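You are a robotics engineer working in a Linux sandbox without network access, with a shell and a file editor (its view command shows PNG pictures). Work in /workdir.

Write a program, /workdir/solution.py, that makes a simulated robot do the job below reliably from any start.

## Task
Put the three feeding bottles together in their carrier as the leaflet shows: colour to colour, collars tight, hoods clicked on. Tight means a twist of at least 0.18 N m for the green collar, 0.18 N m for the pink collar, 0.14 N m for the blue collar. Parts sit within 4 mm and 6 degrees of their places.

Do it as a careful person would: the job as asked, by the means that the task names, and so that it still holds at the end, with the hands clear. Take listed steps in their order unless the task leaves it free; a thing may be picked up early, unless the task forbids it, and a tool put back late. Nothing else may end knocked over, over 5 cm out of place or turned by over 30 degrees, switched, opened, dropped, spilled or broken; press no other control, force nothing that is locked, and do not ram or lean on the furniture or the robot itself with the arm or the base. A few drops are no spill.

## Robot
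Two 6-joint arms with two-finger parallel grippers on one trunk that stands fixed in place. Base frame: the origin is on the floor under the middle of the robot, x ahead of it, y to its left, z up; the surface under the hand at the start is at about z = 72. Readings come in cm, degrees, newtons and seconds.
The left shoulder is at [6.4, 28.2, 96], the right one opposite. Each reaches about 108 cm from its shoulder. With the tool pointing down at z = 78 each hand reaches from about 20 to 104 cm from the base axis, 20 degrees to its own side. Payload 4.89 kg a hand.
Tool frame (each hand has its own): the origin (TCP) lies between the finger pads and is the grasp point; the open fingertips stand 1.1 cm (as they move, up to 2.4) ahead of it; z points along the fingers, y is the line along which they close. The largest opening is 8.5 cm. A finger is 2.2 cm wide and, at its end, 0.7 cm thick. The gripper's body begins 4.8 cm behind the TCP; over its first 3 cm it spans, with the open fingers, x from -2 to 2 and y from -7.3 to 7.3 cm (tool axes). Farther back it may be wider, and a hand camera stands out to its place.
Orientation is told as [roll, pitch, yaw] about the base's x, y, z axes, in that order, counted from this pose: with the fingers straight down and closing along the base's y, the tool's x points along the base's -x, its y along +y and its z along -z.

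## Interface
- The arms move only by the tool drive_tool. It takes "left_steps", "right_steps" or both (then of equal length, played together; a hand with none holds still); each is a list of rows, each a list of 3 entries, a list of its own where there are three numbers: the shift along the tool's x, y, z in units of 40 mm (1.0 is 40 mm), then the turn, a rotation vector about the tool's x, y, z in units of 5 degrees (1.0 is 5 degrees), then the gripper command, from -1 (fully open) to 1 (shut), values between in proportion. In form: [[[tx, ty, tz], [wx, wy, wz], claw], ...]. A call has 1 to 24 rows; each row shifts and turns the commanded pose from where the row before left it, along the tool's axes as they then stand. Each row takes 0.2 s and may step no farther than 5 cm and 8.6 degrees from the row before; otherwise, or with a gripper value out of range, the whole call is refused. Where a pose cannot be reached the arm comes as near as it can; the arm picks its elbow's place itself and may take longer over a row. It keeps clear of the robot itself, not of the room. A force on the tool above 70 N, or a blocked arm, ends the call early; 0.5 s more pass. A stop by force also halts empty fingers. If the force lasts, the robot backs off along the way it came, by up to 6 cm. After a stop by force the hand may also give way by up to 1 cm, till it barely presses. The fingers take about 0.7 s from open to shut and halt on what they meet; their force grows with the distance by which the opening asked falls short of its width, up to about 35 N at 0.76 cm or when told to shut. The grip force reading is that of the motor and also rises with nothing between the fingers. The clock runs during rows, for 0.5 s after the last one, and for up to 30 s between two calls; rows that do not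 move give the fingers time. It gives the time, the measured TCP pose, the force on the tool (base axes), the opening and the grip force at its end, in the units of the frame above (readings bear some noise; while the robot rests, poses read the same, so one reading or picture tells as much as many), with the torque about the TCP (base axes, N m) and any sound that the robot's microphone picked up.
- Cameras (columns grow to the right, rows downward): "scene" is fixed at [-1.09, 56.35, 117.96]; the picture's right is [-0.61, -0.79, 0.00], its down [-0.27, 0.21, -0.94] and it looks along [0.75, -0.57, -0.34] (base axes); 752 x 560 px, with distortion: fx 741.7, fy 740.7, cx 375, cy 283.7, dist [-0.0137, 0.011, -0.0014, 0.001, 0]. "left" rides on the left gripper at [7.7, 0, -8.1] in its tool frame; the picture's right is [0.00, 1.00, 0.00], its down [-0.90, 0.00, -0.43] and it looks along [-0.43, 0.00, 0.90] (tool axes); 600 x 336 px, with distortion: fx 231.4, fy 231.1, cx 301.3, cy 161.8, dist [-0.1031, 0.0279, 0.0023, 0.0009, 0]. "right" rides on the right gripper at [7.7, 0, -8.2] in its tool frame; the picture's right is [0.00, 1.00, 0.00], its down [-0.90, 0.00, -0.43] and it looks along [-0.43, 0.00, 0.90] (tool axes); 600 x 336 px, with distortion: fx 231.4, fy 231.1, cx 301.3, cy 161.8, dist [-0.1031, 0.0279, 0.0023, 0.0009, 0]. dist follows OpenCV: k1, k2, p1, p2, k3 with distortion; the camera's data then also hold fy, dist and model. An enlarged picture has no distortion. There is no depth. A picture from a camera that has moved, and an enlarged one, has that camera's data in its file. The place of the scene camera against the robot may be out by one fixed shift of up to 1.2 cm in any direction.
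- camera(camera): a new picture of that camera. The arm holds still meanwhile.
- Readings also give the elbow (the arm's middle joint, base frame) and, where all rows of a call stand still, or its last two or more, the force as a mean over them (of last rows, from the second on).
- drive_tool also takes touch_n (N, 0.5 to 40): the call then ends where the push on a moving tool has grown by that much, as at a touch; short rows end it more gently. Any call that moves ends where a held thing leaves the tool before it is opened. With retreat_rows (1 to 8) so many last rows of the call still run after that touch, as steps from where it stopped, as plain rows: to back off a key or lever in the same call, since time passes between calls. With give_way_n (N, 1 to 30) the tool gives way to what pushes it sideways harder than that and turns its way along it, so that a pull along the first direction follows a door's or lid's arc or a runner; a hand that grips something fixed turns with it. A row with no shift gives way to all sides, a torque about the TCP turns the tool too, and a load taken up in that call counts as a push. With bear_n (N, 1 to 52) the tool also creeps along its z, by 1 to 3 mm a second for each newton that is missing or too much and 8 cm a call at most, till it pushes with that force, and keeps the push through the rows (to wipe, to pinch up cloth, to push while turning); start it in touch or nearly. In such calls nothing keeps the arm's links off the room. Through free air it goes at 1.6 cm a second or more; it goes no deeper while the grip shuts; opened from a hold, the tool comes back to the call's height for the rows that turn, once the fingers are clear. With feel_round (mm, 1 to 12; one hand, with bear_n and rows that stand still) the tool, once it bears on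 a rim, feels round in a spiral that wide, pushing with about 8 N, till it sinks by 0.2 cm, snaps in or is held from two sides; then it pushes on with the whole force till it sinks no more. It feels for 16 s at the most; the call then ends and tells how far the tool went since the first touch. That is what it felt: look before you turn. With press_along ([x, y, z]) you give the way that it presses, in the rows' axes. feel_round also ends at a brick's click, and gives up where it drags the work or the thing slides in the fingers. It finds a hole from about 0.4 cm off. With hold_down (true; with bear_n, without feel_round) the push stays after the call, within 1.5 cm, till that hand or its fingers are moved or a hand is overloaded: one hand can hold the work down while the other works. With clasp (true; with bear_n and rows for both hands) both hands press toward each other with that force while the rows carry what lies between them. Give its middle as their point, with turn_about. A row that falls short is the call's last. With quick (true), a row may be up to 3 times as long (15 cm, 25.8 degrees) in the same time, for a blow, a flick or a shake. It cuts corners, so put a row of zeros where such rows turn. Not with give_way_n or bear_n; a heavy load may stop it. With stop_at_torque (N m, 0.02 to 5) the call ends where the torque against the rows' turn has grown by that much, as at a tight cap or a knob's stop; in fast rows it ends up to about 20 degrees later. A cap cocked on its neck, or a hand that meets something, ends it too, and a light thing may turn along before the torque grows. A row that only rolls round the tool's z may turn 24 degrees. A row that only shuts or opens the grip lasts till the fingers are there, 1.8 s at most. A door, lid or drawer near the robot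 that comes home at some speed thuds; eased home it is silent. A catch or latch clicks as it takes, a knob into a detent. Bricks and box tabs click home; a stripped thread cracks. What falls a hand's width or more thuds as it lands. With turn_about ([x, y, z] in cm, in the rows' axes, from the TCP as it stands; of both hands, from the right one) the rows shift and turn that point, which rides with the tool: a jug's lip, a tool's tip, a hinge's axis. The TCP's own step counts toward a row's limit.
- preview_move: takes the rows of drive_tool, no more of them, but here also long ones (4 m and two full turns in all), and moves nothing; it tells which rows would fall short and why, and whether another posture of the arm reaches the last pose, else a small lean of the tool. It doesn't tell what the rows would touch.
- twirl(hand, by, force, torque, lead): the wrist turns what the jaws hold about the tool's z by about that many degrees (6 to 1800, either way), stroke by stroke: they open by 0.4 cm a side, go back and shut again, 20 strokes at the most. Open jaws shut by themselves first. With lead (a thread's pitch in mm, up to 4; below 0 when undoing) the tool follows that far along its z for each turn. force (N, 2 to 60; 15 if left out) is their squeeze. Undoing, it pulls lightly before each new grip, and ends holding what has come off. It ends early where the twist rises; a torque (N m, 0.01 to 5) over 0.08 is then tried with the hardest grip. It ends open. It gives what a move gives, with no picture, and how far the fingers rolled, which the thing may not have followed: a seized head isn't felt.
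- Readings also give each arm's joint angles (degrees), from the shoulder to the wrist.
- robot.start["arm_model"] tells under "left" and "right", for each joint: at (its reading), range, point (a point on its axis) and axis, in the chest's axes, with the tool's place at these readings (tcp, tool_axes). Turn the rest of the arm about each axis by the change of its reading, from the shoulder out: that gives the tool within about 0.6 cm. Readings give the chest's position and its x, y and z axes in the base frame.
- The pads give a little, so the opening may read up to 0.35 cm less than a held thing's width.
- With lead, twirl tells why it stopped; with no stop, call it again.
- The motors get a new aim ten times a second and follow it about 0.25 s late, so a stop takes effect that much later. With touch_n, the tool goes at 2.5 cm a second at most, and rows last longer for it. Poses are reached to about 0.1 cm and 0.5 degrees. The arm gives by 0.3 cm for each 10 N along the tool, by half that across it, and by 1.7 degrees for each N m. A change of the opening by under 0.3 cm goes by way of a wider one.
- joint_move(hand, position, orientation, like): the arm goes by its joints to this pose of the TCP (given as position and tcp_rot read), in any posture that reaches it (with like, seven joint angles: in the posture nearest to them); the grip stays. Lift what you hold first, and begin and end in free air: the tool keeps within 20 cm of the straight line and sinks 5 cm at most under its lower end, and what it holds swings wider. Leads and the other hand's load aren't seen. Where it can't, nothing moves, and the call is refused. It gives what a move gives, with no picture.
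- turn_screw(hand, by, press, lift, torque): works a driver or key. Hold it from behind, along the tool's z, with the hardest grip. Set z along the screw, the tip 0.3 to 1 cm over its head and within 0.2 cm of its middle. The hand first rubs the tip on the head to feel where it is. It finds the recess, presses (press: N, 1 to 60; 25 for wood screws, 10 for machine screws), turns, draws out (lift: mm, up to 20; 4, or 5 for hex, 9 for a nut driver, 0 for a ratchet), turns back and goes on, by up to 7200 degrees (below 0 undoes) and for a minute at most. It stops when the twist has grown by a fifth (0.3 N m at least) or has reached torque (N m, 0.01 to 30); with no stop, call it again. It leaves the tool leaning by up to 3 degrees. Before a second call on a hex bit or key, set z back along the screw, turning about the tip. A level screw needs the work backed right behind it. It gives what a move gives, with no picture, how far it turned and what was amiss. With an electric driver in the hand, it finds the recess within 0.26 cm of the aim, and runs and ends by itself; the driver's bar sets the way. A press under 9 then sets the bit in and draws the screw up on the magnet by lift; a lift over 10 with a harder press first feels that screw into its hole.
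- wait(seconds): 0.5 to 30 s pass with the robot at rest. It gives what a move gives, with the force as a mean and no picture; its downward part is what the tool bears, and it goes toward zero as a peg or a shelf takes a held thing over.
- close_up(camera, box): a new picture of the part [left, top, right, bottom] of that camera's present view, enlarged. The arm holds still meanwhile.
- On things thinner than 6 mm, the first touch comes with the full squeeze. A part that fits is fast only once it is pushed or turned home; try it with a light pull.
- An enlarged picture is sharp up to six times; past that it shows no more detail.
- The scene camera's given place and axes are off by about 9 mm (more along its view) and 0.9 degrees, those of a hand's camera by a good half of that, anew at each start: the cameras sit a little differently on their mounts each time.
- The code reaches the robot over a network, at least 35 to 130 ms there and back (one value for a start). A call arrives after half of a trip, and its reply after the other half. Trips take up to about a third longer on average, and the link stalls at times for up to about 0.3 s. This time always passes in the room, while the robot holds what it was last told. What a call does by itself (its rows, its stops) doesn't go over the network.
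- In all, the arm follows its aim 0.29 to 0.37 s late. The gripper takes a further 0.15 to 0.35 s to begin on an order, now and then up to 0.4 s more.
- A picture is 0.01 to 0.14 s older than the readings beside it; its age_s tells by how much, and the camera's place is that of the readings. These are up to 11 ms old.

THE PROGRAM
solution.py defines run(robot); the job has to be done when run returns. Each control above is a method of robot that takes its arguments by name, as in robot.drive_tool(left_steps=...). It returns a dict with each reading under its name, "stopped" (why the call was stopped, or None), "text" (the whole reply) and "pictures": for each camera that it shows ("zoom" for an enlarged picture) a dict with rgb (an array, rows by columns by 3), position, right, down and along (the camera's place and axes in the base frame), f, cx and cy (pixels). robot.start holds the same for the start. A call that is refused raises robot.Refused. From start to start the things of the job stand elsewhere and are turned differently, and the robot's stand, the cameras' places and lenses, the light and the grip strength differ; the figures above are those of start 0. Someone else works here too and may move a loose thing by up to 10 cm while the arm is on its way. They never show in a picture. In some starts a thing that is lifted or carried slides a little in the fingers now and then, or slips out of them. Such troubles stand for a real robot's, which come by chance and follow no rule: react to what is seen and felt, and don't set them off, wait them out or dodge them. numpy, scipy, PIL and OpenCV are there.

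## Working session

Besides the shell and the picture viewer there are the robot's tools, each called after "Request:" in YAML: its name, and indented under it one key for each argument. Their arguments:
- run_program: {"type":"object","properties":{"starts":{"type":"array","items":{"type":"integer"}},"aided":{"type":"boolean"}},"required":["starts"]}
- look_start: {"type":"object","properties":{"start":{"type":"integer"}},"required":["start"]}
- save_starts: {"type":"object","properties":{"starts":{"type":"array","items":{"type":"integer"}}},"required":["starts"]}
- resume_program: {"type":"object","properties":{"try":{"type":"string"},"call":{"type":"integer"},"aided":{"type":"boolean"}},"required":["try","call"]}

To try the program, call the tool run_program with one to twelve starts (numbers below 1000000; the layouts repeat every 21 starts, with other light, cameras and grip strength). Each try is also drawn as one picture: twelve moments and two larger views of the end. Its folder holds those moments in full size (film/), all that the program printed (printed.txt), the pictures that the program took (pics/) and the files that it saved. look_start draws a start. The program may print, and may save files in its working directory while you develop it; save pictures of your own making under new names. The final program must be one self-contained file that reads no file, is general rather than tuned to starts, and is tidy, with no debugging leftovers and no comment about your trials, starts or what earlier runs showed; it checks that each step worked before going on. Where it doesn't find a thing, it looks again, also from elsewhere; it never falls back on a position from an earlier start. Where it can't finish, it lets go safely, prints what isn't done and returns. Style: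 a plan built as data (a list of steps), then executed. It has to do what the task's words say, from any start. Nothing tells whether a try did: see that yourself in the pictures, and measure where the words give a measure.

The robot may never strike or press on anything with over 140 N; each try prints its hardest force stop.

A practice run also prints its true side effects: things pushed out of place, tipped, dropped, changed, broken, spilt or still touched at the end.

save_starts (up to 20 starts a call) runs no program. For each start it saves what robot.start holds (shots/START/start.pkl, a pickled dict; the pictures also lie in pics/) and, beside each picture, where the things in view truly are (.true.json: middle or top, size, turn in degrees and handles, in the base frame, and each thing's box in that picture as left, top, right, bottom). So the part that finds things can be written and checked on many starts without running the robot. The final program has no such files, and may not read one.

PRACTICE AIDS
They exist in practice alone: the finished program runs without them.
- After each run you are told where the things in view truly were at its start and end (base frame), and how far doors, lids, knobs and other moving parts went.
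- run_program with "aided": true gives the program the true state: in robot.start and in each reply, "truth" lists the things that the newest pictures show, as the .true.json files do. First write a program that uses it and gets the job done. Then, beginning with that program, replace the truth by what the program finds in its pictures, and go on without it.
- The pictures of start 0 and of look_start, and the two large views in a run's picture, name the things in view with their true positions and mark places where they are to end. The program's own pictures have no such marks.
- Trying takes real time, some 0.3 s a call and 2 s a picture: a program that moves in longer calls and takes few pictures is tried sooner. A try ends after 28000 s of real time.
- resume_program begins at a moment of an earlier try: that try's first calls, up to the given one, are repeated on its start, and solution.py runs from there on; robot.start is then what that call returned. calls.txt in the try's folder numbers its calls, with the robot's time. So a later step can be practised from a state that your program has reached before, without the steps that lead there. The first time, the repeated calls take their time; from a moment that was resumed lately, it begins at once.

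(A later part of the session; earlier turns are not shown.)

```bash
cd /workdir && cat dev/mk.sh && dev/mk.sh && wc -l solution.py src/*.py && ls dev | head -100
```

```text
#!/bin/bash
# mk.sh [extra files]: solution.py = src/*.py + extras
cd /workdir; cat src/*.py "$@" > solution.py; python -c "import ast;ast.parse(open('solution.py').read())" && wc -l solution.py
1954 solution.py
  1954 solution.py
   105 src/a_head.py
   244 src/b_shapes.py
   202 src/c_view.py
   133 src/d_body.py
   210 src/e_rig.py
   107 src/f_find.py
   141 src/g_detect.py
   272 src/h_plan.py
   485 src/i_job.py
    55 src/j_run.py
  3908 total
c1.py
c10.py
c11.py
c12.py
c13.py
c14.py
c2.py
c3.py
c4.py
c5.py
c6.py
c7.py
c8.py
c9.py
d1.py
d2.py
dbg.py
drop.py
e1.py
e10.py
e2.py
e3.py
e4.py
e5.py
e6.py
e7.py
e8.py
e9.py
ed.py
far.py
final_ctx6.py
final_ctx7.py
fv.py
gen.py
h1.py
h2.py
h3.py
lay.py
lay.txt
lg.sh
lib0.py
ls.sh
m_a0.png
m_a1.png
m_b0.png
m_b1.png
m_c0.png
m_c1.png
m_c2.png
mk.sh
mkworld.py
mkworld2.py
mock.py
mont.py
mount0.pkl
mounts.pkl
mt.py
o.png
o_1.png
o_6.png
o_7.png
o_8.png
p1.py
rect.py
rect2.py
rp.py
sim.py
src_ctx6a
src_ctx6b
src_ctx6c
src_ctx7a
src_ctx7b
st.py
stress.sh
t1.py
t2.py
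t3.py
t4.py
t5.py
vis.py
worlds
```

```bash
cd /workdir && cat src/a_head.py src/b_*.py src/c_*.py
```

```text
"""Puts three feeding bottles together in their carrier: bottles, vent tubes, teats, collars, hoods.

Lengths are in cm, in the robot's base frame. Every part is a solid of revolution; it is found by
fitting its outline to the pictures of the hand cameras, which are first calibrated on the carrier.
"""
from collections import Counter
from copy import copy
from dataclasses import dataclass, field, replace
from functools import cache
from itertools import permutations, product

import cv2
import numpy as np
from scipy import ndimage
from scipy.spatial.distance import cdist
from scipy.spatial.transform import Rotation

UP = np.array([0.0, 0.0, 1.0])
HANDS = ("left", "right")
COLOURS = ("green", "pink", "blue")


def unit(v):
    v = np.asarray(v, float)
    return v / np.maximum(np.linalg.norm(v, axis=-1, keepdims=True), 1e-9)


def turn(axis, degrees):
    return Rotation.from_rotvec(unit(axis) * np.radians(degrees)).as_matrix()


def angle_between(a, b):
    return np.degrees(np.arccos(np.clip(unit(a) @ unit(b), -1, 1)))


def turn_onto(a, b):
    """The shortest turn that takes direction a to direction b."""
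    axis = np.cross(a, b)
    return turn(axis if np.linalg.norm(axis) > 1e-9 else across(a)[0], angle_between(a, b))


def across(axis):
    """Two unit vectors square to the axis and to each other."""
    first = unit(np.cross(axis, np.eye(3)[np.argmin(np.abs(axis))]))
    return first, np.cross(axis, first)


def heading(degrees):
    return np.array([np.cos(np.radians(degrees)), np.sin(np.radians(degrees)), 0.0])


def bearing(v):
    return np.degrees(np.arctan2(v[1], v[0]))


def apart(a, b):
    return np.linalg.norm(a - b)


class Trouble(Exception):
    """Something did not go as planned."""


class Changed(Trouble):
    """The things are not where they were last seen."""


class Blocked(Trouble):
    """There is no room to work at the point."""

    def __init__(self, message, point):
        super().__init__(message)
        self.point = point


@dataclass(eq=False)
class Pose:
    """A frame: its origin and, as columns, its axes."""
    at: np.ndarray
    axes: np.ndarray

    def place(self, local):
        return self.at + np.asarray(local) @ self.axes.T

    def local(self, points):
        return (points - self.at) @ self.axes

    def shifted(self, shift):
        return Pose(self.at + shift, self.axes)

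    def backed(self, distance):
        return self.shifted(-distance * self.axes[:, 2])

    def turned(self, rotation, about):
        return Pose(about + rotation @ (self.at - about), rotation @ self.axes)

    def carried(self, part):
        """Where a part is that is given in this frame."""
        return part.moved(self.axes, self.at)

    def relative(self, part):
        """The part as given in this frame."""
        return part.moved(self.axes.T, -self.at @ self.axes)


# ---------------------------------------------------------------- shapes

class Solid:
    """A solid of revolution, given by its half section (radius, height), drawn anticlockwise."""
    CELL, MARGIN = 0.025, 1.5

    def __init__(self, section, creases=()):
        self.section = np.array(section, float)
        self.creases = creases
        self.radius, self.height = self.section.max(axis=0)
        self.sides = np.roll(self.section, -1, axis=0) - self.section
        self.normals = unit(self.sides[:, ::-1] * [1, -1])
        size = np.ceil([(self.height + 2 * self.MARGIN) / self.CELL, (self.radius + self.MARGIN) / self.CELL])
        inside = np.zeros(size.astype(int), np.uint8)
        corners = np.round((self.section + [0, self.MARGIN]) / self.CELL * 16).astype(np.int32)
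        cv2.fillPoly(inside, [corners], 1, shift=4)
        self.field = self.CELL * (ndimage.distance_transform_edt(1 - inside) - ndimage.distance_transform_edt(inside))
        self.outlines = {}

    def distance(self, r, z):
        """Signed distance from the surface."""
        rows, columns = self.field.shape
        i, j = (z + self.MARGIN) / self.CELL + 0.5, r / self.CELL + 0.5
        i_in, j_in = np.clip(i, 0, rows - 1), np.minimum(j, columns - 1)
        return self.field[i_in.astype(int), j_in.astype(int)] + self.CELL * np.hypot(i - i_in, j - j_in)

    def outline(self, eye_r, eye_z):
        """The edges seen from (eye_r, 0, eye_z): points, tangents, surface normals, and whether
        each lies against the background."""
        step = 0.01 * np.hypot(eye_r, eye_z)
        key = (round(np.degrees(np.arctan2(eye_r, eye_z))), round(np.log(step) * 30))
        if key not in self.outlines:
            self.outlines[key] = self._trace(np.array([eye_r, 0.0, eye_z]))
        return self.outlines[key]

    def _trace(self, eye, spacing=0.3):
        def lift(rz, t):
            return np.stack(np.broadcast_arrays(rz[..., 0] * np.cos(t), rz[..., 0] * np.sin(t), rz[..., 1]), -1)

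        found = []
        for i, (corner, side, normal) in enumerate(zip(self.section, self.sides, self.normals)):
            before = self.normals[i - 1]
            if corner[0] > 0:
                t = np.linspace(0, 2 * np.pi, int(2 * np.pi * corner[0] / spacing) + 4, endpoint=False)
                points = lift(corner, t)
                faces = [np.sum(lift(n, t) * (eye - points), -1) > 0 for n in (before, normal)]
                convex = before[0] * normal[1] - before[1] * normal[0] > 0
                keep = (faces[0] ^ faces[1]) & convex | faces[0] & faces[1] & (i in self.creases)
                tangents = np.stack([-np.sin(t), np.cos(t), 0 * t], -1)
                found.append((points[keep], tangents[keep], lift(unit(before + normal), t)[keep]))
            if normal[0] > 0.05 and eye[0] > 1e-3:
                count = max(1, round(np.linalg.norm(side) / spacing))
                rz = corner + side * (np.arange(count)[:, None] + 0.5) / count
                cosine = (rz[:, 0] - normal[1] * (eye[2] - rz[:, 1]) / normal[0]) / eye[0]
                rz, t = rz[np.abs(cosine) < 1], np.arccos(cosine[np.abs(cosine) < 1])
                found += [(lift(rz, s), lift(unit(side), s), lift(normal, s)) for s in (t, -t)]
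        points, tangents, normals = (np.concatenate(column) for column in zip(*found))
        rays = unit(eye - points)
        normals = unit(np.cross(rays, tangents) * np.sum(np.cross(rays, tangents) * normals, -1, keepdims=True))
        steps = np.arange(0.15, np.hypot(self.height, 2 * self.radius), 0.1)[:, None, None]

        def meets(path):
            return (self.distance(np.hypot(path[..., 0], path[..., 1]), path[..., 2]) < 0).any(axis=0)

        outside = points + 0.06 * normals
        seen = ~meets(outside + steps * rays)
        free = ~meets(outside - (steps - 0.15) * rays)
        return points[seen], tangents[seen], normals[seen], free[seen]


SOLIDS = {
    "bottle": Solid([(0, 0), (2.4, 0), (2.6, 0.2), (2.6, 8.6), (2.3, 9.2), (1.8, 9.7), (1.82, 11.2), (1.47, 11.2),
                     (1.47, 3.3), (0, 3.3)], creases=(6, 7)),
    "tube": Solid([(0, 0), (0.34, 0), (0.34, 6.8), (1.02, 6.8), (1.3, 7.2), (1.3, 7.5), (1.8, 7.5), (1.8, 7.8),
                   (0.85, 7.8), (0.85, 8.55), (0.7, 8.7), (0, 8.7)], creases=(6, 7, 8, 10)),
    "teat": Solid([(0, 1.2), (0.85, 1.2), (0.85, 0), (1.8, 0), (1.8, 0.3), (1.26, 0.3), (1.26, 1.27), (1.08, 1.92),
                   (0.66, 2.35), (0.5, 2.9), (0.58, 3.5), (0.45, 4.0), (0, 4.0)], creases=(2, 4)),
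    "collar": Solid([(1.95, 0), (2.52, 0), (2.52, 1.2), (2.2, 1.2), (2.2, 1.85), (2.08, 2.0), (1.35, 2.0), (1.35, 1.6),
                     (1.9, 1.6)], creases=(0, 6)),
    "hood": Solid([(2.28, 0), (2.54, 0), (2.52, 1.0), (2.3, 3.7), (1.85, 4.75), (1.5, 5.0), (0, 5.0), (0, 4.7),
                   (1.7, 4.6), (2.1, 3.6)]),
    "cup": Solid([(0, 0), (3.13, 0), (3.13, 3.2), (2.88, 3.2), (2.68, 3.0), (2.68, 0.05), (0, 0.05)], creases=(2, 4)),
    "peg": Solid([(0, 0), (1.7, 0), (1.7, 0.4), (1.1, 0.4), (1.1, 4.5), (0.42, 4.5), (0.42, 0.1), (0, 0.1)], creases=(4, 5)),
}

# Weights on log red, green and blue that make a thing of each colour stand out from its surroundings.
TINTS = {"green": (-0.8, 1.3, -0.5), "pink": (0.7, -1.4, 0.7), "blue": (-0.9, 0.0, 0.9), "amber": (0.8, 0.0, -0.8),
         "slate": (-0.9, 0.0, 0.8), "paper": (-0.7, 0.0, 1.0)}


@dataclass(eq=False)
class Part:
    """A solid with the middle of its foot at foot and its axis pointing from foot to head. The fingers
    may press it narrower along pinch, by the square of that vector's length."""
    kind: str
    colour: str
    foot: np.ndarray
    axis: np.ndarray = field(default_factory=UP.copy)
    score: float = 0.0
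    pinch: np.ndarray = field(default_factory=lambda: np.zeros(3))

    @property
    def solid(self):
        return SOLIDS[self.kind]

    @property
    def middle(self):
        return self.at(self.solid.height / 2)

    @property
    def size(self):
        return np.hypot(self.solid.radius, self.solid.height / 2)

    @property
    def tilt(self):
        return angle_between(self.axis, UP)

    @property
    def name(self):
        return f"{self.colour} {self.kind}"

    def at(self, height):
        return self.foot + height * self.axis

    def moved(self, rotation=np.eye(3), shift=0.0):
        return replace(self, foot=rotation @ self.foot + shift, axis=rotation @ self.axis)

    def distance(self, points):
        offset = points - self.foot
        z = offset @ self.axis
        return self.solid.distance(np.sqrt(np.maximum(np.einsum("...i,...i", offset, offset) - z * z, 0)), z)

    def outline(self, eye):
        """Edge points seen from eye, their outward normals, and whether each lies against the background."""
        z = (eye - self.foot) @ self.axis
        side = eye - self.at(z)
        r = np.linalg.norm(side)
        towards = side / r if r > 1e-6 else across(self.axis)[0]
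        frame = np.array([towards, np.cross(self.axis, towards), self.axis])
        points, _, normals, free = self.solid.outline(r, z)
        return self.foot + points @ frame @ (np.eye(3) - np.outer(self.pinch, self.pinch)), normals @ frame, free

    def hides(self, points, eye):
        """Which of the points this part hides from eye."""
        rays = unit(eye - points)
        along = np.sum((self.middle - points) * rays, -1)
        size = self.size
        near = (np.linalg.norm(points + along[:, None] * rays - self.middle, axis=-1) < size) & (along > -size)
        hidden = np.zeros(len(points), bool)
        if near.any():
            steps = np.maximum(along[near] + np.arange(-size, size, 0.2)[:, None], 0.3)
            hidden[near] = (self.distance(points[near] + steps[..., None] * rays[near]) < 0.05).any(axis=0)
        return hidden

    def surface(self, spacing=0.6):
        """Points spread over the outside."""
        first, second = across(self.axis)
        rings = []
        for corner, side in zip(self.solid.section, self.solid.sides):
            for r, z in corner + side * np.arange(0, 1, spacing / np.linalg.norm(side))[:, None]:
                t = np.linspace(0, 2 * np.pi, int(2 * np.pi * r / spacing) + 1, endpoint=False)[:, None]
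                rings.append(self.at(z) + r * (np.cos(t) * first + np.sin(t) * second))
        return np.concatenate(rings)


@dataclass
class Dot:
    """One of the oval colour marks on the carrier."""
    colour: str
    foot: np.ndarray
    frame: np.ndarray
    kind = "dot"
    HALF_AXES = np.array([0.93, 1.5, 0.0])

    def outline(self, eye):
        circle = np.array([heading(degrees) for degrees in range(0, 360, 8)])
        points = self.foot + circle * self.HALF_AXES @ self.frame.T
        outward = circle * self.HALF_AXES[[1, 0, 2]] @ self.frame.T
        normals = np.cross(np.cross(UP, outward), eye - points)
        return points, unit(normals), np.ones(len(points), bool)


@dataclass(eq=False)
class Slab:
    """A box that lies below its face; the face's middle and normal are the origin and z of pose."""
    kind: str
    colour: str
    pose: Pose
    extent: np.ndarray

    @property
    def middle(self):
        return self.pose.place([0, 0, -self.extent[2] / 2])

    @property
    def size(self):
        return np.linalg.norm(self.extent) / 2

    def distance(self, points):
        excess = np.abs((points - self.middle) @ self.pose.axes) - self.extent / 2
        return np.linalg.norm(np.maximum(excess, 0), axis=-1) + np.minimum(excess.max(axis=-1), 0)

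    def surface(self):
        """Points along the rims of the face and the back."""
        shares = np.array(list(product(np.linspace(-0.5, 0.5, 9), np.linspace(-0.5, 0.5, 9), (0, -1))))
        return self.pose.place(shares[np.abs(shares[:, :2]).max(axis=1) == 0.5] * self.extent)

    def outline(self, eye, spacing=1.0):
        points, tangents = [], []
        for out, sign in product((0, 1), (1, -1)):
            outward, along = sign * np.eye(3)[out], np.eye(3)[1 - out]
            flank_seen = self.pose.local(eye) @ outward > self.extent[out] / 2
            for t in np.arange(2 - self.extent[1 - out] / 2, self.extent[1 - out] / 2 - 2, spacing):
                points.append((outward / 2 - UP * flank_seen) * self.extent + t * along)
                tangents.append(np.cross(UP, outward))
        points = self.pose.place(points)
        normals = np.cross(np.array(tangents) @ self.pose.axes.T, eye - points)
        return points, unit(normals), np.ones(len(points), bool)


def block(kind, low, high):
    """A box along the base's axes."""
    low, high = np.array(low, float), np.array(high, float)
    return Slab(kind, "grey", Pose(np.r_[(low + high)[:2] / 2, high[2]], np.eye(3)), high - low)


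@dataclass(eq=False)
class Carrier:
    """The origin of pose is on the floor of the middle cup and its x points away from the colour marks.
    colours run against its y."""
    pose: Pose
    colours: tuple
    PITCH, MARKS, RISE = 8.2, 4.5, 1.6

    def __post_init__(self):
        places = {colour: self.PITCH * (1 - i) for i, colour in enumerate(self.colours)}
        self.cups = {colour: Part("cup", "grey", self.pose.place([0, y, 0])) for colour, y in places.items()}
        self.dots = [Dot(colour, self.pose.place([-self.MARKS, y, 0.04]), self.pose.axes) for colour, y in places.items()]
        self.plate = Slab("plate", "white", Pose(self.pose.place([-0.6, 0, 0]), self.pose.axes), np.array([10.3, 27, 0.6]))

    def things(self):
        return [self.plate, *self.cups.values()]


# ---------------------------------------------------------------- pictures

SPOKES = unit([spoke for spoke in product((-1, 0, 1), repeat=3) if any(spoke)])


class Mount:
    """How a hand camera really sits, against its nominal place (a shift and a turn in its own axes),
    and the log colour in which it shows the grey board."""

    def __init__(self):
        self.shift, self.turn, self.grey = np.zeros(3), np.zeros(3), np.zeros(3)


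class View:
    """A hand camera's picture, taken with the tool at that pose. pieces are the sets of balls, such as
    the fingers, that are in its way."""

    def __init__(self, picture, mount, tool, pieces=()):
        self.rgb, self.mount, self.tool, self.pieces = picture["rgb"], mount, tool, pieces
        self.f = np.array([picture["f"], picture.get("fy", picture["f"])], float)
        self.centre = np.array([picture["cx"], picture["cy"]], float) - 0.5
        self.dist = np.array(picture.get("dist", np.zeros(5)), float)
        self.size = np.array(self.rgb.shape[1::-1])
        self.levels, self.masks = [np.log(self.rgb.astype(np.float32) + 12)], {}
        self.update()

    def update(self):
        """Takes up the mount's present calibration."""
        self.eye = self.tool.place(CAMERA.at + CAMERA.axes @ self.mount.shift)
        self.axes = self.tool.axes @ CAMERA.axes @ Rotation.from_rotvec(self.mount.turn).as_matrix()
        self.cover = None

    def project(self, points):
        local = (points - self.eye) @ self.axes
        x, y = np.clip(np.moveaxis(local[..., :2] / np.maximum(local[..., 2:], 0.5), -1, 0), -4, 4)
        k1, k2, p1, p2, k3 = self.dist
        r2 = x * x + y * y
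        gain = 1 + r2 * (k1 + r2 * (k2 + r2 * k3))
        bent = np.stack([x * gain + 2 * p1 * x * y + p2 * (r2 + 2 * x * x),
                         y * gain + p1 * (r2 + 2 * y * y) + 2 * p2 * x * y], -1)
        return np.where(((local[..., 2] > 0.5) & (r2 < 4))[..., None], bent * self.f + self.centre, -1e3)

    def pixel_size(self, point):
        return max((point - self.eye) @ self.axes[:, 2], 1.0) / self.f[0]

    def locate(self, points):
        """The rows and columns of the points, and which of them are in the picture and not behind the gripper."""
        if self.cover is None:
            self.cover = np.full(self.rgb.shape[:2], np.inf, np.float32)
            for piece in self.pieces:
                rim = (piece[:, None, :3] + (piece[:, None, 3:] + 0.05) * SPOKES).reshape(-1, 3)
                np.minimum(self.cover, ((rim - self.eye) @ self.axes[:, 2]).min(), out=self.cover, where=self.area(rim))
        pixels = self.project(points)
        inside = np.all((pixels > 2) & (pixels < self.size - 3), axis=-1)
        u, v = np.moveaxis(np.where(inside[..., None], pixels + 0.5, 0).astype(int), -1, 0)
        return v, u, inside & ((points - self.eye) @ self.axes[:, 2] < self.cover[v, u])

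    def area(self, points):
        """The pixels within the outline of the points."""
        pixels, mask = self.project(points), np.zeros(self.rgb.shape[:2], np.uint8)
        pixels = pixels[pixels[:, 0] != -1e3]
        if len(pixels) > 2:
            cv2.fillConvexPoly(mask, cv2.convexHull(pixels.astype(np.int32)), 1)
        return mask > 0

    def shows(self, points):
        return self.locate(points)[2]

    def coloured(self, colour):
        """How much each pixel looks like that colour, from 0 to 1, and where that tells anything:
        wide white areas, such as the floor, do not."""
        if colour not in self.masks:
            red, green, blue = np.moveaxis(cv2.GaussianBlur(self.levels[0], None, 0.6) - self.mount.grey, -1, 0)
            warm, greenish, light = red - blue, green - (red + blue) / 2, (red + green + blue) / 3
            ramps = {"green": [(greenish, 0.12, 0.22)], "pink": [(greenish, -0.1, -0.2)], "blue": [(warm, -0.14, -0.28)],
                     "amber": [(warm, 0.54, 0.68), (greenish, -0.05, 0.02)],
                     "white": [(warm, 0.02, 0.06), (warm, 0.28, 0.18), (np.abs(greenish), 0.08, 0.04), (light, -0.45, 0.1)]}
            mask = np.prod([np.clip((x - none) / (full - none), 0, 1) for x, none, full in ramps[colour]], axis=0)
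            telling = np.ones(mask.shape, bool)
            if colour == "white":
                width = int(5 * self.f[0] / max(self.eye[2] - 78, 10))
                wide = cv2.morphologyEx(np.uint8(mask > 0.15), cv2.MORPH_CLOSE, np.ones((3, 3)))
                wide = cv2.morphologyEx(wide, cv2.MORPH_OPEN, np.ones((width, width)))
                telling = cv2.dilate(wide, np.ones((width // 4 + 1,) * 2)) == 0
            self.masks[colour] = mask, telling
        return self.masks[colour]

    def sample(self, points, grain=0.0):
        """Log colours where the points (rows, columns, 3) fall, smoothed to about grain pixels."""
        level = int(np.clip(np.log2(max(grain, 1)), 0, 4))
        while len(self.levels) <= level:
            self.levels.append(cv2.pyrDown(self.levels[-1]))
        pixels = (self.project(points) / 2 ** level).astype(np.float32)
        return cv2.remap(self.levels[level], pixels, None, cv2.INTER_LINEAR, borderMode=cv2.BORDER_REPLICATE)


class Edges:
    """A part's predicted edges in one picture, with how much the picture looks like that edge at
    each offset along their normals."""
    STEPS = 24

    def __init__(self, part, view, reach, others=()):
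        points, normals, free = part.outline(view.eye)
        seen = view.shows(points) & view.shows(points + 0.15 * normals)
        self.share = seen.mean() if len(seen) else 0.0
        for other in others:
            if seen.any():
                seen[seen] = ~other.hides(points[seen], view.eye)
        self.points, self.normals, self.free, self.view = points[seen], normals[seen], free[seen], view
        self.count = int(seen.sum())
        if not self.count:
            return
        pixel = view.pixel_size(self.points.mean(axis=0))
        self.step = max(reach / self.STEPS, pixel / 2)
        self.blur = max(2 * self.step, pixel, 0.025)
        offsets = self.step * np.arange(-self.STEPS, self.STEPS + 1)
        colours = view.sample(self.points[:, None] + offsets[:, None] * self.normals[:, None], self.blur / pixel)
        sigma = self.blur / self.step
        fall = -ndimage.gaussian_filter1d(colours, sigma, axis=1, order=1, mode="nearest") * sigma * 3.0
        plain = np.hypot(0.7 * fall.mean(-1), 1.5 * fall.std(-1))
        signed = fall @ np.array(TINTS.get(part.colour, (0, 0, 0)), np.float32)
        weight = np.where(self.free, 0.15, 1.0)[:, None] if part.kind != "dot" else 0.0
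        self.strength = weight * plain + (1 - weight) * signed if part.colour in TINTS else plain
        self.likeness = np.tanh(self.strength / 0.2) * np.where(self.free, 1.0, 0.5)[:, None]

    def nearest(self, expected, spread):
        """The offset of the likeliest edge about each expected offset, and its weight."""
        s = self.strength
        index = np.arange(1, s.shape[1] - 1)
        peak = (s[:, 1:-1] >= s[:, :-2]) & (s[:, 1:-1] > s[:, 2:])
        miss = ((index - self.STEPS) * self.step - expected[:, None]) / max(spread, 1.5 * self.step)
        merit = np.where(peak, np.maximum(self.likeness[:, 1:-1], 0), 0) * np.exp(-0.5 * miss ** 2)
        best, rows = merit.argmax(axis=1) + 1, np.arange(len(s))
        a, b, c = s[rows, best - 1], s[rows, best], s[rows, best + 1]
        vertex = np.clip(0.5 * (a - c) / np.minimum(a - 2 * b + c, -1e-9), -0.5, 0.5)
        return (best + vertex - self.STEPS) * self.step, merit.max(axis=1)


def best_change(edges, slopes, spread, stiffness, pull=0.0, search=True, widths=(2.0, 1.5, 1.0, 1.0)):
    """The change of the unknowns that lays the edges on the pictures. slopes tells how each edge
    point's offset depends on them; spread is how far each may be off; stiffness and pull state a
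    quadratic prior. Returns the change and the mean likeness reached."""
    slope = np.concatenate(slopes)
    step = np.concatenate([np.full(e.count, e.step) for e in edges])
    likeness = np.concatenate([e.likeness for e in edges])
    rows = np.arange(len(slope))

    def merit(changes, use=rows):
        index = np.rint(changes @ slope[use].T / step[use]).astype(int) + Edges.STEPS
        return likeness[use, np.clip(index, 0, 2 * Edges.STEPS)].mean(axis=-1)

    change = np.zeros(slope.shape[1])
    if search:
        random, use = np.random.default_rng(0), rows[::1 + len(rows) // 500]
        shape = np.linalg.cholesky(np.linalg.inv(np.diag(1 / np.square(spread)) + stiffness))
        change = shape @ shape.T @ (pull + change)
        for scale in (1.0, 0.6, 0.35, 0.2):
            trials = change + scale * np.r_[np.zeros((1, len(change))), random.normal(size=(300, len(change)))] @ shape.T
            cost = 0.5 * np.sum(trials @ stiffness * trials, axis=1) - trials @ (pull + 0 * change)
            change = trials[np.argmax(merit(trials, use) - 0.003 * cost)]
    for width in widths:
        found = [e.nearest(s @ change, width * e.blur) for e, s in zip(edges, slopes)]
        offset, weight = (np.concatenate(column) for column in zip(*found))
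        weight = weight / np.concatenate([np.full(e.count, 2 * e.blur) for e in edges]) ** 2
        normal = slope.T @ (weight[:, None] * slope) + stiffness + np.diag(0.1 / np.square(spread))
        change = np.linalg.solve(normal, slope.T @ (weight * offset) + pull)
    return change, float(merit(change))


def neighbours(part, things):
    """The things that may hide some of the part."""
    return [thing for thing in things
            if isinstance(thing, Part) and thing is not part and apart(thing.middle, part.middle) < 20]


def fit(part, views, reaches, things=(), lean=10.0, prior=None):
    """The part moved so that its edges lie on those in the views, searching as far as each of the
    reaches in turn. lean is how many degrees its axis may be off (with 0 it is kept); prior(part)
    gives further (direction, point, distance, tolerance) conditions on where points of it lie."""
    others = neighbours(part, things)
    for stage, reach in enumerate(reaches):
        edges = [e for e in (Edges(part, view, reach, others) for view in views) if e.count > 8]
        if not edges:
            return replace(part, score=0.0)
        middle, turns = part.middle, np.array(across(part.axis)).T

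        def slope(points, normals):
            return np.c_[normals, np.cross(points - middle, normals) @ turns]

        stiffness, pull = np.diag([0, 0, 0, 1e10, 1e10]) * (lean == 0), np.zeros(5)
        for direction, point, distance, tolerance in prior(part) if prior else ():
            row = slope(point[None], direction[None])[0]
            stiffness += np.outer(row, row) / tolerance ** 2
            pull += row * (distance - point @ direction) / tolerance ** 2
        spread = np.array([0.4 * reach] * 3 + [np.radians(lean + 0.1) * reach / reaches[0]] * 2)
        change, score = best_change(edges, [slope(e.points, e.normals) for e in edges], spread, stiffness, pull,
                                    search=stage == 0 or reach > 0.3)
        axis = Rotation.from_rotvec(turns @ change[3:]).apply(part.axis)
        part = replace(part, foot=middle + change[:3] - axis * part.solid.height / 2, axis=axis, score=score)
    return part
```

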